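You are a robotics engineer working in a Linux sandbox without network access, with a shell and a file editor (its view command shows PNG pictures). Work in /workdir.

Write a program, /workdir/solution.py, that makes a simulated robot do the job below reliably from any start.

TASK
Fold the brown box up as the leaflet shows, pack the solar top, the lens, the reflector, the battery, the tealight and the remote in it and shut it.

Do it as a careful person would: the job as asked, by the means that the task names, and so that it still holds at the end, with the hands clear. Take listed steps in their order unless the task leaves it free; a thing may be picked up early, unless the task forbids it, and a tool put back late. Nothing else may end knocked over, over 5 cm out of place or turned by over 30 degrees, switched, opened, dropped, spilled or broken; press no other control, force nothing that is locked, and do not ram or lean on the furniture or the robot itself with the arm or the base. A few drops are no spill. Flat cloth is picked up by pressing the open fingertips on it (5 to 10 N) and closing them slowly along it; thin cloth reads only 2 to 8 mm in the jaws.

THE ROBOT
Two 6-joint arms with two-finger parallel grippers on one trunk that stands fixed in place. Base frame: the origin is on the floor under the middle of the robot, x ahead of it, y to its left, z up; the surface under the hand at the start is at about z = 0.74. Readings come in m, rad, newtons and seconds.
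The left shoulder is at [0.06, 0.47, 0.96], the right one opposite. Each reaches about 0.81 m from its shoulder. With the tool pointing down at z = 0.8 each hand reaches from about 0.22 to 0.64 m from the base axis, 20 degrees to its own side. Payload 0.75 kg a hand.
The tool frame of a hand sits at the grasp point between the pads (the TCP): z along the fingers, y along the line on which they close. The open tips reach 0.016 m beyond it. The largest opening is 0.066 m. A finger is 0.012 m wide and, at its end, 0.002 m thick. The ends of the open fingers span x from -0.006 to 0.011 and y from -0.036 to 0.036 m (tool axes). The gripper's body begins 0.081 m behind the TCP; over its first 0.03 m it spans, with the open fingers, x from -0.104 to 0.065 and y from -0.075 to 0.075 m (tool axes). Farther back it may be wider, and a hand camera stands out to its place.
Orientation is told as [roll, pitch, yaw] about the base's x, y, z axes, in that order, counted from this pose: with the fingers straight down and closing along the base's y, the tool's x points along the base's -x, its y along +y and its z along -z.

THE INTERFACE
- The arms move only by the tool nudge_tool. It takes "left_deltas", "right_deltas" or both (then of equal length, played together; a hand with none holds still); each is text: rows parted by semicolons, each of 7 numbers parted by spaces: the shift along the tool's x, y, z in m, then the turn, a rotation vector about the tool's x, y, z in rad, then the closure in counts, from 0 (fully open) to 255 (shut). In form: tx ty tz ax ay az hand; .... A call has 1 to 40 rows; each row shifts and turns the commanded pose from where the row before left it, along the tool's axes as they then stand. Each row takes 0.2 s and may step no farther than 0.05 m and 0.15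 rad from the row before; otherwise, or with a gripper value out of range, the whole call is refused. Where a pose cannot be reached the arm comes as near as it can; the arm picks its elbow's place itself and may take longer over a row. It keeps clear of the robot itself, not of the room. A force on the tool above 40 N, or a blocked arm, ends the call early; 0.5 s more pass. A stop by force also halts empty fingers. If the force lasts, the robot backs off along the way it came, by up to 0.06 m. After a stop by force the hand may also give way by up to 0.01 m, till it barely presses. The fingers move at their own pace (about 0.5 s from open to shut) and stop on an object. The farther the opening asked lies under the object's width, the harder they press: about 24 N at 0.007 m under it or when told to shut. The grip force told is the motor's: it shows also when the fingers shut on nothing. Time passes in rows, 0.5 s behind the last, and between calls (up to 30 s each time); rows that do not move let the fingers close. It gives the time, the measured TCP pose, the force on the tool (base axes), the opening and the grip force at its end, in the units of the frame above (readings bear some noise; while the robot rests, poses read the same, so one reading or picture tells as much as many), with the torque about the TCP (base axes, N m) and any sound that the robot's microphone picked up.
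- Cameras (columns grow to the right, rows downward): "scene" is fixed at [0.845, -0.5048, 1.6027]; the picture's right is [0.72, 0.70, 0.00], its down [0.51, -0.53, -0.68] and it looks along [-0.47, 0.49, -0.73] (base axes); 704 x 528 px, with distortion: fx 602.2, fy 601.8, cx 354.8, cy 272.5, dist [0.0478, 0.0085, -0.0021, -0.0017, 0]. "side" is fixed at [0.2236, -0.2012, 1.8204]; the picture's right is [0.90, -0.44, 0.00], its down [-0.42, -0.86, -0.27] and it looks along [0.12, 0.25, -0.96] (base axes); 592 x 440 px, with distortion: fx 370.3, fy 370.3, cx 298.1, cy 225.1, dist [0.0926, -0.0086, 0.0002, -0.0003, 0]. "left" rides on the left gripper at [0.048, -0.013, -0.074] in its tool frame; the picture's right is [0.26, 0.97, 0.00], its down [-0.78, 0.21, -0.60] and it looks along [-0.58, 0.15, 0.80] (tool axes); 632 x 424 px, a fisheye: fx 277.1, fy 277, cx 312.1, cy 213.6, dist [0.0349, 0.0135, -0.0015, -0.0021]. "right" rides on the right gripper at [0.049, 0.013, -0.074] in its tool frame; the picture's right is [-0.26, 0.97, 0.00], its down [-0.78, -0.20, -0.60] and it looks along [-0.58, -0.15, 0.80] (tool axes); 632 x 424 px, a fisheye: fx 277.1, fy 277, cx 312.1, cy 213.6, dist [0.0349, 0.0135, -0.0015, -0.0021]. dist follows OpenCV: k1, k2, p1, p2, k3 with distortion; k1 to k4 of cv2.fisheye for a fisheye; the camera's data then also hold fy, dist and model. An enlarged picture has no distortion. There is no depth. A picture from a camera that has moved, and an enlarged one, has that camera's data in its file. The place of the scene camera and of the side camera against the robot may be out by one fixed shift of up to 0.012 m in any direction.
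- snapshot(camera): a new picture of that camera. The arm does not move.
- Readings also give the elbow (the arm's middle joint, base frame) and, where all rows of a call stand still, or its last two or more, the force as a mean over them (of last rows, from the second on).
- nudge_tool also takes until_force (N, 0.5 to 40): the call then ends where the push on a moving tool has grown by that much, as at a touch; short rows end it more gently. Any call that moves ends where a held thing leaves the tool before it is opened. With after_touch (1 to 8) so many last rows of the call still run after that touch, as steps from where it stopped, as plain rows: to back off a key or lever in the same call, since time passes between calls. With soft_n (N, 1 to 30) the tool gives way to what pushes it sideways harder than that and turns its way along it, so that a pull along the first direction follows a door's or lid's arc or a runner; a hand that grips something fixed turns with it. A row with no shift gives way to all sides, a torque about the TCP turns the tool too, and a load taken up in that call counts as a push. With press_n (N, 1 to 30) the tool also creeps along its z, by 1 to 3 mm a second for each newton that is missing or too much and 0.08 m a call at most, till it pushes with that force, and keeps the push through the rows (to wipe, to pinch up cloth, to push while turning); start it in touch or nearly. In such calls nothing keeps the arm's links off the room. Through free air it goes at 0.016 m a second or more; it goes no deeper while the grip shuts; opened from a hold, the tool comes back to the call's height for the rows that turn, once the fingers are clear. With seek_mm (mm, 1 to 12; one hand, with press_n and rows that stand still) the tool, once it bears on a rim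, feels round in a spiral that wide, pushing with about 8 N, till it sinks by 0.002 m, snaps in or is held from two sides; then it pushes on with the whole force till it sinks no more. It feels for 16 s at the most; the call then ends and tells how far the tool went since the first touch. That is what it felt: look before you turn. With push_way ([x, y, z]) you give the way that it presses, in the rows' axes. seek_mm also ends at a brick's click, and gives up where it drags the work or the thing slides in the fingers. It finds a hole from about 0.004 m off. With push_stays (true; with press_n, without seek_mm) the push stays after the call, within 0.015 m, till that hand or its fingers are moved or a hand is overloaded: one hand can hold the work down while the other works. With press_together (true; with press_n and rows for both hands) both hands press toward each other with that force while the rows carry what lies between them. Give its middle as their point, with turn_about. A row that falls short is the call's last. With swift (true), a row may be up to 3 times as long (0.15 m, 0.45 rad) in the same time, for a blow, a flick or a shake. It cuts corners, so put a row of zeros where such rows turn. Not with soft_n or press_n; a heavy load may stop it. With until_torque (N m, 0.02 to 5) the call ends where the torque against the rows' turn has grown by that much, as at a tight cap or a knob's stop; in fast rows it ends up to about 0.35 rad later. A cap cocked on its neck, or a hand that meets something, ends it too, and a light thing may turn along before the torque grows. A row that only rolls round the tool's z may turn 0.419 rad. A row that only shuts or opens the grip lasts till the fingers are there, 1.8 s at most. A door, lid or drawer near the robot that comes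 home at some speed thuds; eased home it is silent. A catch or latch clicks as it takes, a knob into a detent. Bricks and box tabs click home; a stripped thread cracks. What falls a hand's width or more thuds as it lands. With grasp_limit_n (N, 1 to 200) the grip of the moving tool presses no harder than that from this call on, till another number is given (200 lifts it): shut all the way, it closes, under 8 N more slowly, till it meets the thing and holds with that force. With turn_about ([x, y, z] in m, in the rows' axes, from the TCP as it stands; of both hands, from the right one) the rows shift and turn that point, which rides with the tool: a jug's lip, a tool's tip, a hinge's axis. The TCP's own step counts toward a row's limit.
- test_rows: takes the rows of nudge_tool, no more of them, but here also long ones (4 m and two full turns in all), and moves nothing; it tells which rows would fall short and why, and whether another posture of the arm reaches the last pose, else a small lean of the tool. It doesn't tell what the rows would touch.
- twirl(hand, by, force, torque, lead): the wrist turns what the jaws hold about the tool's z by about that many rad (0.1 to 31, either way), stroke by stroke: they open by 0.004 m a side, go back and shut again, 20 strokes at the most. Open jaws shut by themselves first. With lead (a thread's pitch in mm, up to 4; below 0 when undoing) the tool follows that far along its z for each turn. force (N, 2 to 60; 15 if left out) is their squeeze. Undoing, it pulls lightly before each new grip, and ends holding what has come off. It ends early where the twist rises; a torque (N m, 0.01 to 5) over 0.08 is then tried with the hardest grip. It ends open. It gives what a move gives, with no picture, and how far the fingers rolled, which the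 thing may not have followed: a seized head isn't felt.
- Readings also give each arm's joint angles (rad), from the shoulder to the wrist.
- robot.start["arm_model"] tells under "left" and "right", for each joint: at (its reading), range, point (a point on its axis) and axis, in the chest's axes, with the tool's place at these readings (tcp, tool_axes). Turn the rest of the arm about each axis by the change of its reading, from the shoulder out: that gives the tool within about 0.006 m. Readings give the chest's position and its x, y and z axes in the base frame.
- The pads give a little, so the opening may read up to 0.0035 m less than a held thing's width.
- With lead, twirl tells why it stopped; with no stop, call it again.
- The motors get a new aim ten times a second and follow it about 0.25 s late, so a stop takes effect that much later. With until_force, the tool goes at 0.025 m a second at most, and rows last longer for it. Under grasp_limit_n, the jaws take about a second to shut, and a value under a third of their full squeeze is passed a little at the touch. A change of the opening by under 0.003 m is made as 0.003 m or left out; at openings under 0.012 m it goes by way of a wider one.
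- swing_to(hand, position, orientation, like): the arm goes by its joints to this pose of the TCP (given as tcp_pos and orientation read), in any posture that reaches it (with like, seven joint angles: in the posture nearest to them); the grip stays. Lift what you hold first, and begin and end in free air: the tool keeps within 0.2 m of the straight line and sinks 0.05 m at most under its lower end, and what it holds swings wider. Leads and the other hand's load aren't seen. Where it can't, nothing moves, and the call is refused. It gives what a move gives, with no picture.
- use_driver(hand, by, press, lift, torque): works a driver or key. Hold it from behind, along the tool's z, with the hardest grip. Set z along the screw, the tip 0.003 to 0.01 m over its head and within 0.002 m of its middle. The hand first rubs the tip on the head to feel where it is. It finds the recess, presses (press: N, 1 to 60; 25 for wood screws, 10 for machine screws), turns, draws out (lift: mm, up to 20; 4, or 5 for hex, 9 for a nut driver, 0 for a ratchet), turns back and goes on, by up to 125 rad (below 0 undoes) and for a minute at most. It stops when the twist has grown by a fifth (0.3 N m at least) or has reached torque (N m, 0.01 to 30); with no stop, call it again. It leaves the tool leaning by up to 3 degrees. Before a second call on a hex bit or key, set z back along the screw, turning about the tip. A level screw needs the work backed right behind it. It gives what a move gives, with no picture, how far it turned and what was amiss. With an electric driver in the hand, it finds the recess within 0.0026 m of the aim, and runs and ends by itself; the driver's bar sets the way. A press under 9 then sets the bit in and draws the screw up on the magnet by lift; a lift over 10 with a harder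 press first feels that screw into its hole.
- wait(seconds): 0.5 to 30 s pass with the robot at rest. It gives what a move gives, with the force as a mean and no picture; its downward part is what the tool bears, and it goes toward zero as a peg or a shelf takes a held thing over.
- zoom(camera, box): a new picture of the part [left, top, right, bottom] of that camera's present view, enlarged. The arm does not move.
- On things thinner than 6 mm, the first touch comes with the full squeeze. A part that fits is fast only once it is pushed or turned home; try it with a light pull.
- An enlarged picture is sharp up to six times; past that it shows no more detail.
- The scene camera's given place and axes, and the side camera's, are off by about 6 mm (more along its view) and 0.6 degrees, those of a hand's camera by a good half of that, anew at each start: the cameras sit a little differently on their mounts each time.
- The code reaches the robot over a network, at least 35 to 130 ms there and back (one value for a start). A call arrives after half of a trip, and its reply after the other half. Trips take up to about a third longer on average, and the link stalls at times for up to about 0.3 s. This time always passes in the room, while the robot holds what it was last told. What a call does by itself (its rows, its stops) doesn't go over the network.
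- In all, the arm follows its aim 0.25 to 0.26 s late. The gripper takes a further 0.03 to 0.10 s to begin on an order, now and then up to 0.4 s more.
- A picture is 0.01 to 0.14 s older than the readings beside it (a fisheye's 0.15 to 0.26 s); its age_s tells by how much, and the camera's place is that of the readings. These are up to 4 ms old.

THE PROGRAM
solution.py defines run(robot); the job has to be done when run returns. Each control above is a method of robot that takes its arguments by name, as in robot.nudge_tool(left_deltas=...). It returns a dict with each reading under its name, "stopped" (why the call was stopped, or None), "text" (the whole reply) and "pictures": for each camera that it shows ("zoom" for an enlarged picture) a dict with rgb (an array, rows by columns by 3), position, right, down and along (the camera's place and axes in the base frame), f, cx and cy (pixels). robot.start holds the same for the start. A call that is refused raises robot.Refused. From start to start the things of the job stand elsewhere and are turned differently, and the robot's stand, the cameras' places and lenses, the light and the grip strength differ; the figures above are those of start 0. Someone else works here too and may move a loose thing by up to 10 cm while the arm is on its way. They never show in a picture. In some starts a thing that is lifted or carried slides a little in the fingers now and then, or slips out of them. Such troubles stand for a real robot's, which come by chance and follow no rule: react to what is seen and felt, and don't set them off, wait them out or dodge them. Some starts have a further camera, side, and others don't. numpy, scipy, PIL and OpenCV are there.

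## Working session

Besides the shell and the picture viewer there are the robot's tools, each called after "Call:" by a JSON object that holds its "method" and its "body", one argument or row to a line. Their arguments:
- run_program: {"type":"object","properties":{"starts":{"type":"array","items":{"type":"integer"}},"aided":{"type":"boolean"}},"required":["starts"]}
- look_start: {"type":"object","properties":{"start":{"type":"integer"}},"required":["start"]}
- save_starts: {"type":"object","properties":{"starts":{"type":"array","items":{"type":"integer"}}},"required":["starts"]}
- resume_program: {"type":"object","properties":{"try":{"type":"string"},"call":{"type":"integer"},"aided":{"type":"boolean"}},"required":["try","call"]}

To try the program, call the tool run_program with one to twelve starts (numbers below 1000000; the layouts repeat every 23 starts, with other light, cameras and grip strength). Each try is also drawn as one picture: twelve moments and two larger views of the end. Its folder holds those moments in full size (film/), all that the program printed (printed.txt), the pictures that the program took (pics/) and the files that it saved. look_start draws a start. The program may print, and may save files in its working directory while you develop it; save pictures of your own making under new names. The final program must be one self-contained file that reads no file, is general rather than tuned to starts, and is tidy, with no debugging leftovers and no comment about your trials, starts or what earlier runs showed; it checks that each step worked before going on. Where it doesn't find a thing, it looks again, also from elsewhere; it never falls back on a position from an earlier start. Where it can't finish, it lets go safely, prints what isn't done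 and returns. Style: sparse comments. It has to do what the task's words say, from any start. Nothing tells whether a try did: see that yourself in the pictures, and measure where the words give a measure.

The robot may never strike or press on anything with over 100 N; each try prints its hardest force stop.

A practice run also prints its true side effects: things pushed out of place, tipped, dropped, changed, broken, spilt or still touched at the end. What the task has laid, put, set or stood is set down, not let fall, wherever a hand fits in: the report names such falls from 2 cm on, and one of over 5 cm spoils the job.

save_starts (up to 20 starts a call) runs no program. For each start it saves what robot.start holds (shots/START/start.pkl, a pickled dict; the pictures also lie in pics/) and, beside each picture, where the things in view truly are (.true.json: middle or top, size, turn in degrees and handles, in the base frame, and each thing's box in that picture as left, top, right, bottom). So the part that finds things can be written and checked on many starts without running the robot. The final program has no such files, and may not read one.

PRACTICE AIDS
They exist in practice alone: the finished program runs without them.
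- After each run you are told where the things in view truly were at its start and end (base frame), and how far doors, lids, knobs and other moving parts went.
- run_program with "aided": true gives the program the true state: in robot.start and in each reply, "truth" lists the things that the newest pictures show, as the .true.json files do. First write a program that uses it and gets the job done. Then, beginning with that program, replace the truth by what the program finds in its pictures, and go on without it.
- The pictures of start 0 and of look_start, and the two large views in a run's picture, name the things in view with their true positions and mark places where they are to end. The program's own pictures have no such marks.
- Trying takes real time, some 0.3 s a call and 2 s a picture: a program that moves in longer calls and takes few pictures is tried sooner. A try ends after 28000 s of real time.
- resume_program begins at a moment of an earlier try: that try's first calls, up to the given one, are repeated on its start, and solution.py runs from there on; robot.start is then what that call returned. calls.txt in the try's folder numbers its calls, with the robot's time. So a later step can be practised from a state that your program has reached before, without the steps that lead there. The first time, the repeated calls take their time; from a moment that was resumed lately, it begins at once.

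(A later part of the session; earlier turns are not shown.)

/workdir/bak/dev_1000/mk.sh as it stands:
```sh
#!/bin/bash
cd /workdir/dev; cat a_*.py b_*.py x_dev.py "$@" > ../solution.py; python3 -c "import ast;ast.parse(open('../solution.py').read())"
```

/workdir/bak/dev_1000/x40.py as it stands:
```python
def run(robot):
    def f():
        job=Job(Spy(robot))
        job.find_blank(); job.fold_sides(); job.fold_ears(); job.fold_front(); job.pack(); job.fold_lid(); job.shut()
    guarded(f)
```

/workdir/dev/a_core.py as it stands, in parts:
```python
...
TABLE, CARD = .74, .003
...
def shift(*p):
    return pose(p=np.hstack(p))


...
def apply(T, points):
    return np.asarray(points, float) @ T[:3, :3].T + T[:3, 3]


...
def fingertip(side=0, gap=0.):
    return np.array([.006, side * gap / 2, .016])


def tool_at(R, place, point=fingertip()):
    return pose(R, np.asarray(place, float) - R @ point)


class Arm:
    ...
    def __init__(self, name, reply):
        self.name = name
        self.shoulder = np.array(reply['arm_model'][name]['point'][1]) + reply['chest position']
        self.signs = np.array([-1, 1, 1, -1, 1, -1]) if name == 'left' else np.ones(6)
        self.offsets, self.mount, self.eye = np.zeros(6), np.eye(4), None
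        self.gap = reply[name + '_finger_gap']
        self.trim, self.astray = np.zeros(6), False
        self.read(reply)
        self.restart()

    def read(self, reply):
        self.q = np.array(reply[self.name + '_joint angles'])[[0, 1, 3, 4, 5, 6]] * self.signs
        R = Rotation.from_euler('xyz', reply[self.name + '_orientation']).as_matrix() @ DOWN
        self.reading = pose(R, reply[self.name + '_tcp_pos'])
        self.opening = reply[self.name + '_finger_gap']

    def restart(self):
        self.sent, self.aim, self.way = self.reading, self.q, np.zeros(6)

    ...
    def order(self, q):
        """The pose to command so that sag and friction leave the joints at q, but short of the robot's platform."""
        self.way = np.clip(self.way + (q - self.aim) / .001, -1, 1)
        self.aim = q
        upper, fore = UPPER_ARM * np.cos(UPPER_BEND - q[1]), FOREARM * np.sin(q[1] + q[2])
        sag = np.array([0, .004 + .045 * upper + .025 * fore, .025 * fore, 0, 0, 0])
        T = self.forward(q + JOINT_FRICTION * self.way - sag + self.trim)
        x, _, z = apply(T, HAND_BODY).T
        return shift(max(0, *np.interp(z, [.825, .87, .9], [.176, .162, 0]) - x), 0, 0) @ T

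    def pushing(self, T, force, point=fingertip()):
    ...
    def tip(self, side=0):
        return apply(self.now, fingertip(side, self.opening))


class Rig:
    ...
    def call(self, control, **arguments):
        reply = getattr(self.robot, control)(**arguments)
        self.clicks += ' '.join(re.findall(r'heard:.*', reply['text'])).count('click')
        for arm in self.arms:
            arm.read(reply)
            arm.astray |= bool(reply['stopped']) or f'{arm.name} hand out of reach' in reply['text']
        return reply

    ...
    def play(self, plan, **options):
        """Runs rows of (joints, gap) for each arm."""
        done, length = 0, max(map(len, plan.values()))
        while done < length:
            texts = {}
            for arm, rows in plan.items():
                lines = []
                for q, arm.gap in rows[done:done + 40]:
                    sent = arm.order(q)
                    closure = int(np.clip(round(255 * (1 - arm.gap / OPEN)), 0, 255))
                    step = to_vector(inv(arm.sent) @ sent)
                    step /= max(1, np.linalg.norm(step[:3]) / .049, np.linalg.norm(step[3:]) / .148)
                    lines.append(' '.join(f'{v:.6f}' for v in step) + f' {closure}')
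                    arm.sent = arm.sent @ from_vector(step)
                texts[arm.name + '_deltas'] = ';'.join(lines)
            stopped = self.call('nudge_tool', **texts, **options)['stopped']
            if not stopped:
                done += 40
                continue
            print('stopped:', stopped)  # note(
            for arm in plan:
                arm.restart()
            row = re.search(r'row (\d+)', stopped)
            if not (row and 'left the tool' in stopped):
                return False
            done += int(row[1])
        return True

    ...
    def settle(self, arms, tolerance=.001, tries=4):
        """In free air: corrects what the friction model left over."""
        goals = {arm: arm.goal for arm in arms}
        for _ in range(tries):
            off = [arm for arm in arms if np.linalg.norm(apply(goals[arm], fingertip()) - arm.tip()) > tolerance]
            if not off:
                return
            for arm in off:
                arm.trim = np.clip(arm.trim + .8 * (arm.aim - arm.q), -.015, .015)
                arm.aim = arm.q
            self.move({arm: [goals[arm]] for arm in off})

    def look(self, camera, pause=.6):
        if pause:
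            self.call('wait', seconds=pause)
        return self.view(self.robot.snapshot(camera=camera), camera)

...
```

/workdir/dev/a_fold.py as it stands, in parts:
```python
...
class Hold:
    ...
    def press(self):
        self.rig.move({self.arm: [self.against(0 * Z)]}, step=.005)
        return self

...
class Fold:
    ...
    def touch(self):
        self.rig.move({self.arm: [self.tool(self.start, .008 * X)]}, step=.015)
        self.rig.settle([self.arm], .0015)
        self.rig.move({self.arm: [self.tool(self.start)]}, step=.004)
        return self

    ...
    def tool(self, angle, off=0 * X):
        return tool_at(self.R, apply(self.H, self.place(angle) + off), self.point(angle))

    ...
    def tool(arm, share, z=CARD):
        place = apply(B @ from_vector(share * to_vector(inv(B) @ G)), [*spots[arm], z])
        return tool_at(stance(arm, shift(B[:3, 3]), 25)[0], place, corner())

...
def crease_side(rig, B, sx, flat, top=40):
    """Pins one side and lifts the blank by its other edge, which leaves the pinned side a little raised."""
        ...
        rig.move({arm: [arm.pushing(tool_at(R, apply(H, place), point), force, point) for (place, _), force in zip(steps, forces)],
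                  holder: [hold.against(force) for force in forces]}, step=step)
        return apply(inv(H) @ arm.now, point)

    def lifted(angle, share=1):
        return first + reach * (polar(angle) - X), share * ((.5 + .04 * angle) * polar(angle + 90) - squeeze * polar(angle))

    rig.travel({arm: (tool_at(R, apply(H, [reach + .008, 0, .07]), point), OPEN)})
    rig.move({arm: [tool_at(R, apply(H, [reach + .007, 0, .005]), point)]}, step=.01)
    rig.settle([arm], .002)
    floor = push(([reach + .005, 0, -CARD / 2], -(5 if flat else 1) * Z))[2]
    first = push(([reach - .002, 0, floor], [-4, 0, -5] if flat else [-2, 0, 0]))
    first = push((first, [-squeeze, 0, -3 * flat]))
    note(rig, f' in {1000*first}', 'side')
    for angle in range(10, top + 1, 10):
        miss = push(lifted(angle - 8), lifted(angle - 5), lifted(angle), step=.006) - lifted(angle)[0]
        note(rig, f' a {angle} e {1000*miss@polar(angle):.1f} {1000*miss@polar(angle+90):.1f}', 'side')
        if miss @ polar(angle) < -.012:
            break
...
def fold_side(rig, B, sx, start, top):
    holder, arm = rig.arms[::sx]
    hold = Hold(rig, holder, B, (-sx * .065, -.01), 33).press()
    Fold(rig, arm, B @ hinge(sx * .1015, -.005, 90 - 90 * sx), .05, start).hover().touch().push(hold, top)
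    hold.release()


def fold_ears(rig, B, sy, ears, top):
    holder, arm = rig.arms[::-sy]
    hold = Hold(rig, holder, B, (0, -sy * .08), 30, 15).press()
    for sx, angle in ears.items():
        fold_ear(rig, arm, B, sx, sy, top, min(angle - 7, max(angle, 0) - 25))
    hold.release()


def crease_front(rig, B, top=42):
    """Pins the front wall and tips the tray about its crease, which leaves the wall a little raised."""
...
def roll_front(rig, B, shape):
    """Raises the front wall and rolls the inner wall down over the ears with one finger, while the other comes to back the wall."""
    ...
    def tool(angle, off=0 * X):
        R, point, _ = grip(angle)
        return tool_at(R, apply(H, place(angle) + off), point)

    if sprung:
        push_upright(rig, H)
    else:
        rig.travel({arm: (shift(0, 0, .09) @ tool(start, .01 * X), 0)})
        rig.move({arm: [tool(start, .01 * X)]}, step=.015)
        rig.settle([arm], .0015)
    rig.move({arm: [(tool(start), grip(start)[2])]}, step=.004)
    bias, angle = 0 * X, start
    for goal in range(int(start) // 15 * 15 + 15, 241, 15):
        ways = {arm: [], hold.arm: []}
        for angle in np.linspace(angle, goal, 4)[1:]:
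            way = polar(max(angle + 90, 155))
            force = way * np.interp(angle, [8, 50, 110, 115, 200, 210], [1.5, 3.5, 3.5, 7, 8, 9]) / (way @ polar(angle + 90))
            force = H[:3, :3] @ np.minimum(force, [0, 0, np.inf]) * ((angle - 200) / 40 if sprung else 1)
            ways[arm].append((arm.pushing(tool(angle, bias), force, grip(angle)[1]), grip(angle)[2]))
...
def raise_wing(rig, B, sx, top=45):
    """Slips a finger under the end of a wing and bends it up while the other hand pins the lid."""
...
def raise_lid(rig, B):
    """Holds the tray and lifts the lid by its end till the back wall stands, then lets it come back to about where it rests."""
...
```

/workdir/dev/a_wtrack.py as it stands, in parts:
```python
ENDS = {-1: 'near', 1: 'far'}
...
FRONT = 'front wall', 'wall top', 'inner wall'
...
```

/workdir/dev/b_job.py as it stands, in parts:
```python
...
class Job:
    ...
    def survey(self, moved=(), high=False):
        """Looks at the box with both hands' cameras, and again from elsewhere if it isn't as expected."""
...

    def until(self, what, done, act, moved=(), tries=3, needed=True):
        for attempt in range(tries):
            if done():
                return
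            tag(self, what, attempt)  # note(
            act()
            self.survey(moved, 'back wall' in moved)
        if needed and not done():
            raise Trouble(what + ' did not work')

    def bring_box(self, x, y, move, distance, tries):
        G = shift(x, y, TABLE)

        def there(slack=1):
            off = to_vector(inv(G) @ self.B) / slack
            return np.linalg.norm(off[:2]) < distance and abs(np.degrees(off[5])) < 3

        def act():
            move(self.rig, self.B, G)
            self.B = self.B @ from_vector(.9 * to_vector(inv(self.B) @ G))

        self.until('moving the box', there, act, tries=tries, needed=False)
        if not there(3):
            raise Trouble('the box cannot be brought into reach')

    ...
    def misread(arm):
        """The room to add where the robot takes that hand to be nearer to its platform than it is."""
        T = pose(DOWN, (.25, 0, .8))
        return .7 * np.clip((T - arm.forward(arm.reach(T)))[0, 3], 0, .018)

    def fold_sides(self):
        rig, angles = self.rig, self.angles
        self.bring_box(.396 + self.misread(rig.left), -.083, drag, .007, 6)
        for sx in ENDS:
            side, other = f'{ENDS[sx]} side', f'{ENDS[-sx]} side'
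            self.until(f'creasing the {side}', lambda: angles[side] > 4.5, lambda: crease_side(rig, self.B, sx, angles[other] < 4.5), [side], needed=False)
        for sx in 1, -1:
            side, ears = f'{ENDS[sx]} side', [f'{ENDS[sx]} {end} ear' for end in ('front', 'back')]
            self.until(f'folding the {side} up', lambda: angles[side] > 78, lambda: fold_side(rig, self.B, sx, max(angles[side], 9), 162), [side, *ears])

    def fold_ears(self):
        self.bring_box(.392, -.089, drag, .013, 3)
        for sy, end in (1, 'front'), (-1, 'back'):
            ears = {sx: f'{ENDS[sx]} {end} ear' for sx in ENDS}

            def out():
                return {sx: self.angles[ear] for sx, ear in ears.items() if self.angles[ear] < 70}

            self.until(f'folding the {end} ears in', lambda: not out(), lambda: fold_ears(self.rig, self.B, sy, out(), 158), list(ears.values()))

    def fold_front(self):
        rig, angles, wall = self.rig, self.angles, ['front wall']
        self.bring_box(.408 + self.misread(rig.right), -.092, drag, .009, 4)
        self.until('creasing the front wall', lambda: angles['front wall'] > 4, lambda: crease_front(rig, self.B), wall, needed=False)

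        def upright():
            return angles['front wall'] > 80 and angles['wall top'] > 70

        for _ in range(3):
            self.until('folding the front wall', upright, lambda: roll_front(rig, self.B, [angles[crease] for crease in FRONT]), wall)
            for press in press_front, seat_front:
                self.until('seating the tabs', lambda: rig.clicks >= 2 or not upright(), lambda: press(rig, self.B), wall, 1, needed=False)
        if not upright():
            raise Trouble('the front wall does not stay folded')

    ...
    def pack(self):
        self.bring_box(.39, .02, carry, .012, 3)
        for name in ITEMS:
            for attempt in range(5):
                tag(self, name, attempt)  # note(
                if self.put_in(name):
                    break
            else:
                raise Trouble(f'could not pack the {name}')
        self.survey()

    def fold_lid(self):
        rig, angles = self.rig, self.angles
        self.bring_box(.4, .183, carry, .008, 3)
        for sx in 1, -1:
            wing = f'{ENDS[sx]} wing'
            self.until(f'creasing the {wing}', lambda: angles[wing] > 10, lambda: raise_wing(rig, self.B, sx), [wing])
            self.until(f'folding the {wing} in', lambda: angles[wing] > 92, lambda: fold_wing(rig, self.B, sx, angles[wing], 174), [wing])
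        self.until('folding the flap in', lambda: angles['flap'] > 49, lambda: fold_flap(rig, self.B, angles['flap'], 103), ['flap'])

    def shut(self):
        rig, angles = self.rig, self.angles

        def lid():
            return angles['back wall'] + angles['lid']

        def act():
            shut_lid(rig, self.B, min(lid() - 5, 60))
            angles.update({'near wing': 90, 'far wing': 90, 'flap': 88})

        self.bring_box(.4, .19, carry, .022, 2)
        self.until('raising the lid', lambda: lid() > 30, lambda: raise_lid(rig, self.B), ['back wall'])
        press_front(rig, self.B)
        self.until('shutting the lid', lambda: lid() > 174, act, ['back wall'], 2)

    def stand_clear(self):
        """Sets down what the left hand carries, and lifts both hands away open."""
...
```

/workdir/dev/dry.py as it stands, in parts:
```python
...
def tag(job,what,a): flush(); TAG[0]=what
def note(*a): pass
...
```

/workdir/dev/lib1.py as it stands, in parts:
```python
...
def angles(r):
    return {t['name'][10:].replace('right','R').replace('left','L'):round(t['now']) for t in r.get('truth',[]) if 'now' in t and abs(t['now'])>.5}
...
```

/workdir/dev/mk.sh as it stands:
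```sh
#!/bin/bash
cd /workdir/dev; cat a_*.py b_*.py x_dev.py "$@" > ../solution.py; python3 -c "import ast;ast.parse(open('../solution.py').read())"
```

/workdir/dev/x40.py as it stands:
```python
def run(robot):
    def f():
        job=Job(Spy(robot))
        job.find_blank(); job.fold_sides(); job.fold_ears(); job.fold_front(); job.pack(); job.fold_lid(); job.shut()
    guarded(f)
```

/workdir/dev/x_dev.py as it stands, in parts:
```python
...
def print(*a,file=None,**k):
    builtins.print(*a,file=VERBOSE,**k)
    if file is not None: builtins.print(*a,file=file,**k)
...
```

```bash
cd /workdir; python3 - <<'EOF'
def sub(p,*pairs):
    s=open(p).read()
    for a,b in pairs:
        assert s.count(a)==1,(p,a,s.count(a))
        s=s.replace(a,b)
    open(p,'w').write(s)
sub('dev/a_core.py',
("""        self.trim, self.astray = np.zeros(6), False
""","""        self.trim, self.astray, self.kept_off = np.zeros(6), False, 0
"""),
("""        return shift(max(0, *np.interp(z, [.825, .87, .9], [.176, .162, 0]) - x), 0, 0) @ T
""","""        self.kept_off = max(0, *np.interp(z, [.825, .87, .9], [.176, .162, 0]) - x)
        return shift(self.kept_off, 0, 0) @ T
"""),
("""            for arm in plan:
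                arm.restart()
""","""            for arm in self.arms:
                arm.restart()
"""),
("""            off = [arm for arm in arms if np.linalg.norm(apply(goals[arm], fingertip()) - arm.tip()) > tolerance]
""","""            off = [arm for arm in arms if np.linalg.norm(apply(goals[arm], fingertip()) - arm.tip()) > tolerance + 2 * arm.kept_off]
"""),
("""    def look(self, camera""","""    def land(self, arm, T):
        \"\"\"Comes down to a pose just over the table, slowly at the last.\"\"\"
        for height, step, tolerance in (.01, .015, .003), (0, .004, .0015):
            self.move({arm: [shift(0, 0, height) @ T]}, step=step)
            self.settle([arm], tolerance)

    def look(self, camera"""))
sub('dev/a_fold.py',
("""        self.rig.move({self.arm: [self.tool(self.start, .008 * X)]}, step=.015)
        self.rig.settle([self.arm], .0015)
""","""        self.rig.land(self.arm, self.tool(self.start, .008 * X))
"""),
("""        rig.move({arm: [tool(start, .01 * X)]}, step=.015)
        rig.settle([arm], .0015)
""","""        rig.land(arm, tool(start, .01 * X))
"""),
("""    rig.move({arm: [tool_at(R, apply(H, [reach + .007, 0, .005]), point)]}, step=.01)
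    rig.settle([arm], .002)
""","""    rig.land(arm, tool_at(R, apply(H, [reach + .007, 0, .005]), point))
"""))
sub('dev/b_job.py',
("""    def until(self, what, done, act, moved=(), tries=3, needed=True):
        for attempt in range(tries):
            if done():
                return
            tag(self, what, attempt)  # note(
            act()
            self.survey(moved, 'back wall' in moved)
""","""    def until(self, what, done, act, moved=(), station=None, tries=3, needed=True):
        \"\"\"Acts, with the box at its station, and looks at the creases that should have moved, till they are as they should be.\"\"\"
        for attempt in range(tries):
            if done():
                return
            if station:
                self.bring_box(*station)
            tag(self, what, attempt)  # note(
            try:
                act()
            except Trouble as trouble:
                print(f'While {what}: {trouble}')
                self.stand_clear()
            self.survey(moved, 'back wall' in moved)
"""),
("""    def bring_box(self, x, y, move, distance, tries):
        G = shift(x, y, TABLE)
""","""    def bring_box(self, x, y, distance):
        G, move = shift(x, y, TABLE), carry if self.angles['front wall'] > 80 else drag
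"""),
("there, act, tries=tries, needed=False)","there, act, tries=5, needed=False)"),
("""        self.bring_box(.396 + self.misread(rig.left), -.083, drag, .007, 6)
        for sx in ENDS:
            side, other = f'{ENDS[sx]} side', f'{ENDS[-sx]} side'
            self.until(f'creasing the {side}', lambda: angles[side] > 4.5, lambda: crease_side(rig, self.B, sx, angles[other] < 4.5), [side], needed=False)
""","""        for_rim = {-1: (.41 + self.misread(rig.left), -.083, .008), 1: (.396, -.083, .008)}
        for sx in ENDS:
            side, other = f'{ENDS[sx]} side', f'{ENDS[-sx]} side'
            self.until(f'creasing the {side}', lambda: angles[side] > 4.5, lambda: crease_side(rig, self.B, sx, angles[other] < 4.5),
                       [side], for_rim[-sx], needed=False)
"""),
("""lambda: fold_side(rig, self.B, sx, max(angles[side], 9), 162), [side, *ears])
""","""lambda: fold_side(rig, self.B, sx, max(angles[side], 9), 162),
                       [side, *ears], for_rim[sx], 4)
"""),
("""        self.bring_box(.392, -.089, drag, .013, 3)
""",""),
("""lambda: fold_ears(self.rig, self.B, sy, out(), 158), list(ears.values()))
""","""lambda: fold_ears(self.rig, self.B, sy, out(), 158),
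                       list(ears.values()), (.394, -.089, .012))
"""),
("""        self.bring_box(.408 + self.misread(rig.right), -.092, drag, .009, 4)
        self.until('creasing the front wall', lambda: angles['front wall'] > 4, lambda: crease_front(rig, self.B), wall, needed=False)

""","""
        def roll():
            if angles['front wall'] < 20:
                self.bring_box(.408 + self.misread(rig.right), -.092, .009)
                self.until('creasing the front wall', lambda: angles['front wall'] > 4, lambda: crease_front(rig, self.B), wall, needed=False)
            roll_front(rig, self.B, [angles[crease] for crease in FRONT])

"""),
("upright, lambda: roll_front(rig, self.B, [angles[crease] for crease in FRONT]), wall)","upright, roll, wall)"),
("press(rig, self.B), wall, 1, needed=False)","press(rig, self.B), wall, tries=1, needed=False)"),
("self.bring_box(.39, .02, carry, .012, 3)","self.bring_box(.39, .02, .012)"),
("""        rig, angles = self.rig, self.angles
        self.bring_box(.4, .183, carry, .008, 3)
""","""        rig, angles, station = self.rig, self.angles, (.4, .186, .015)
        self.bring_box(.4, .183, .008)
"""),
("raise_wing(rig, self.B, sx), [wing])","raise_wing(rig, self.B, sx), [wing], station)"),
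("angles[wing], 174), [wing])","angles[wing], 174), [wing], station, 4)"),
("103), ['flap'])","103), ['flap'], station)"),
("""        self.bring_box(.4, .19, carry, .022, 2)
""",""),
("raise_lid(rig, self.B), ['back wall'])","raise_lid(rig, self.B), ['back wall'], (.4, .19, .022))"),
("act, ['back wall'], 2)","act, ['back wall'], tries=2)"))
EOF
grep -n "def bring_box\|bring_box\|JOB\." dev/dry.py; sed -n 60,94p dev/dry.py; grep -h "@" runs/072_start6[12]/out.txt | tail -32 | cut -c1-120 | grep -i "wing\|flap\|lid"
```

```text
34:        if TAG[0] not in ITEMS and not JOB.packed:
78:    if 'tabs' in w: JOB.rig.clicks+=1
90:JOB=Job(Spy(Fake(S))); g=JOB.rig
91:t=TR['brown box']; JOB.B=pose(rot(Z,t['yaw']+180),[*t['centre'][:2],.74])
93:try: JOB.survey(); JOB.fold_sides(); JOB.fold_ears(); JOB.fold_front(); JOB.pack(); JOB.fold_lid(); JOB.shut(); JOB.stand_clear()
        v=min(r[k] for r in ROWS if k in r)
        if v[0]<v[1]: bad.append(f'{k}={v[0]:.3f}')
    if bad: builtins.print(' ',TAG[0],*bad)
    ROWS.clear()
def tag(job,what,a): flush(); TAG[0]=what
def note(*a): pass
def glance(*a): pass
S=int(sys.argv[1]); TR={}
for f in glob.glob(f'/workdir/shots/{S}/pics/*.true.json'):
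    for t in json.load(open(f))['things']: TR[t['name']]=t
OFF=pose(rot(Z,float(sys.argv[4])),[float(sys.argv[2]),float(sys.argv[3]),0]) if len(sys.argv)>2 else np.eye(4)
def report(*a): pass
record=report_item=report
def track(views,B,A,moved,doubtful=()):
    w=TAG[0]; A=dict(A)
    for n in moved: A[n]=13 if 'creasing' in w else 95
    if 'side up' in w: A[moved[1]]=A[moved[2]]=-38
    if 'front wall' in moved and 'creasing' not in w: A['wall top']=90
    if 'tabs' in w: JOB.rig.clicks+=1
    if 'raising' in w: A['back wall']=35; A['lid']=15
    if 'shut' in w: A['lid']=A['back wall']=90
    return (WHERE[0] if WHERE else B),A,.9
WHERE=[]
oc,od=carry,drag
def carry(g,B,G): oc(g,B,G); WHERE[:]=[G@OFF]
def drag(g,B,G): od(g,B,G); WHERE[:]=[G@OFF]
def fit_box(v,B,A,**k): return B,A,.9
def match_item(view,item,near,reach,*a):
    n=[k for k in ITEMS if ITEMS[k] is item][0]; t=TR[n]; return .9,pose(rot(Z,t['yaw']),[*t['centre'][:2],.74])
Item.fills=lambda s,g: True
JOB=Job(Spy(Fake(S))); g=JOB.rig
t=TR['brown box']; JOB.B=pose(rot(Z,t['yaw']+180),[*t['centre'][:2],.74])
for a,s in zip(g.arms,(1,-1)): g.travel({a:pose(DOWN,[.3,s*.42,1.0])})
try: JOB.survey(); JOB.fold_sides(); JOB.fold_ears(); JOB.fold_front(); JOB.pack(); JOB.fold_lid(); JOB.shut(); JOB.stand_clear()
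finally: flush(); builtins.print(g.robot.n,'calls')
creasing the far wing  q94 [-5 4 0.5] Fwing=21/0 @0.400,0.193,-0
folding the far wing in  q92 [-4 4 0.3] Fwing=97/0 @0.403,0.190,-2
creasing the near wing  q91 [-6 4 1.1] Nwing=19/21 @0.410,0.197,-2
folding the near wing in  q81 [-5 3 1.0] Nwing=94/91 @0.410,0.198,-1
folding the flap in  q83 [-4 4 0.9] flap=55/56 @0.411,0.203,-1
raising the lid  q87 [-5 3 1.1] bwall=35/0 lid=10/8 Fwing=98/97 @0.412,0.204,-1
shutting the lid  q83 [-5 5 0.9] fwall=97/90 bwall=89/0 lid=90/93 flap=88/87 @0.411,0.206,-2
creasing the far wing  q95 [2 -1 -0.0] Fwing=25/0 @0.400,0.193,1
folding the far wing in  q95 [2 -2 -0.2] Fwing=101/0 @0.400,0.192,1
creasing the near wing  q95 [1 -1 0.1] Nwing=25/26 @0.406,0.199,0
folding the near wing in  q90 [2 -1 -0.7] Nwing=107/102 @0.407,0.199,0
folding the flap in  q89 [1 -0 -0.2] flap=59/60 @0.409,0.204,1
raising the lid  q85 [1 -1 -0.6] bwall=39/0 lid=5/8 @0.411,0.204,1
shutting the lid  q88 [2 1 -0.6] fwall=98/89 bwall=89/0 lid=91/93 flap=88/87 @0.411,0.209,0
```

```bash
cd /workdir; sed -i 's/(.4, .186, .015)/(.402, .19, .018)/' dev/b_job.py; dev/mk.sh x40.py; python3 dev/dry.py 13 2>&1 | tail -30 | cut -c1-200; echo; python3 dev/dry.py 13 .007 0 0 2>&1 | grep -i "side\|ear\|mov\|Trou\|While"| cut -c1-200
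```

```text
   r.reach=0.010
  creasing the near side l.keep=0.018 r.leaflet=0.027
  creasing the far side l.keep=0.022
  folding the near side up l.keep=0.023
  creasing the front wall hands=0.025
  folding the front wall hands=0.025
  seating the tabs l.fore=0.042 r.keep=0.021
  creasing the far wing l.joint=0.110
  folding the near wing in r.keep=0.025
  folding the flap in l.joint=0.112
550 calls

  creasing the near side l.keep=0.025 r.joint=0.091 r.leaflet=0.020
  creasing the far side l.keep=0.016
  folding the far side up r.leaflet=0.027
  folding the near side up l.keep=0.017
```

```bash
cd /workdir; sed -i 's/{-1: (.41 + self.misread(rig.left), -.083, .008), 1: (.396, -.083, .008)}/{-1: (.412 + self.misread(rig.left), -.083, .008), 1: (.395, -.083, .008)}/' dev/b_job.py; dev/mk.sh x40.py
rm -rf bak/dev_1240; cp -r dev bak/dev_1240
```

```text
(no output)
```

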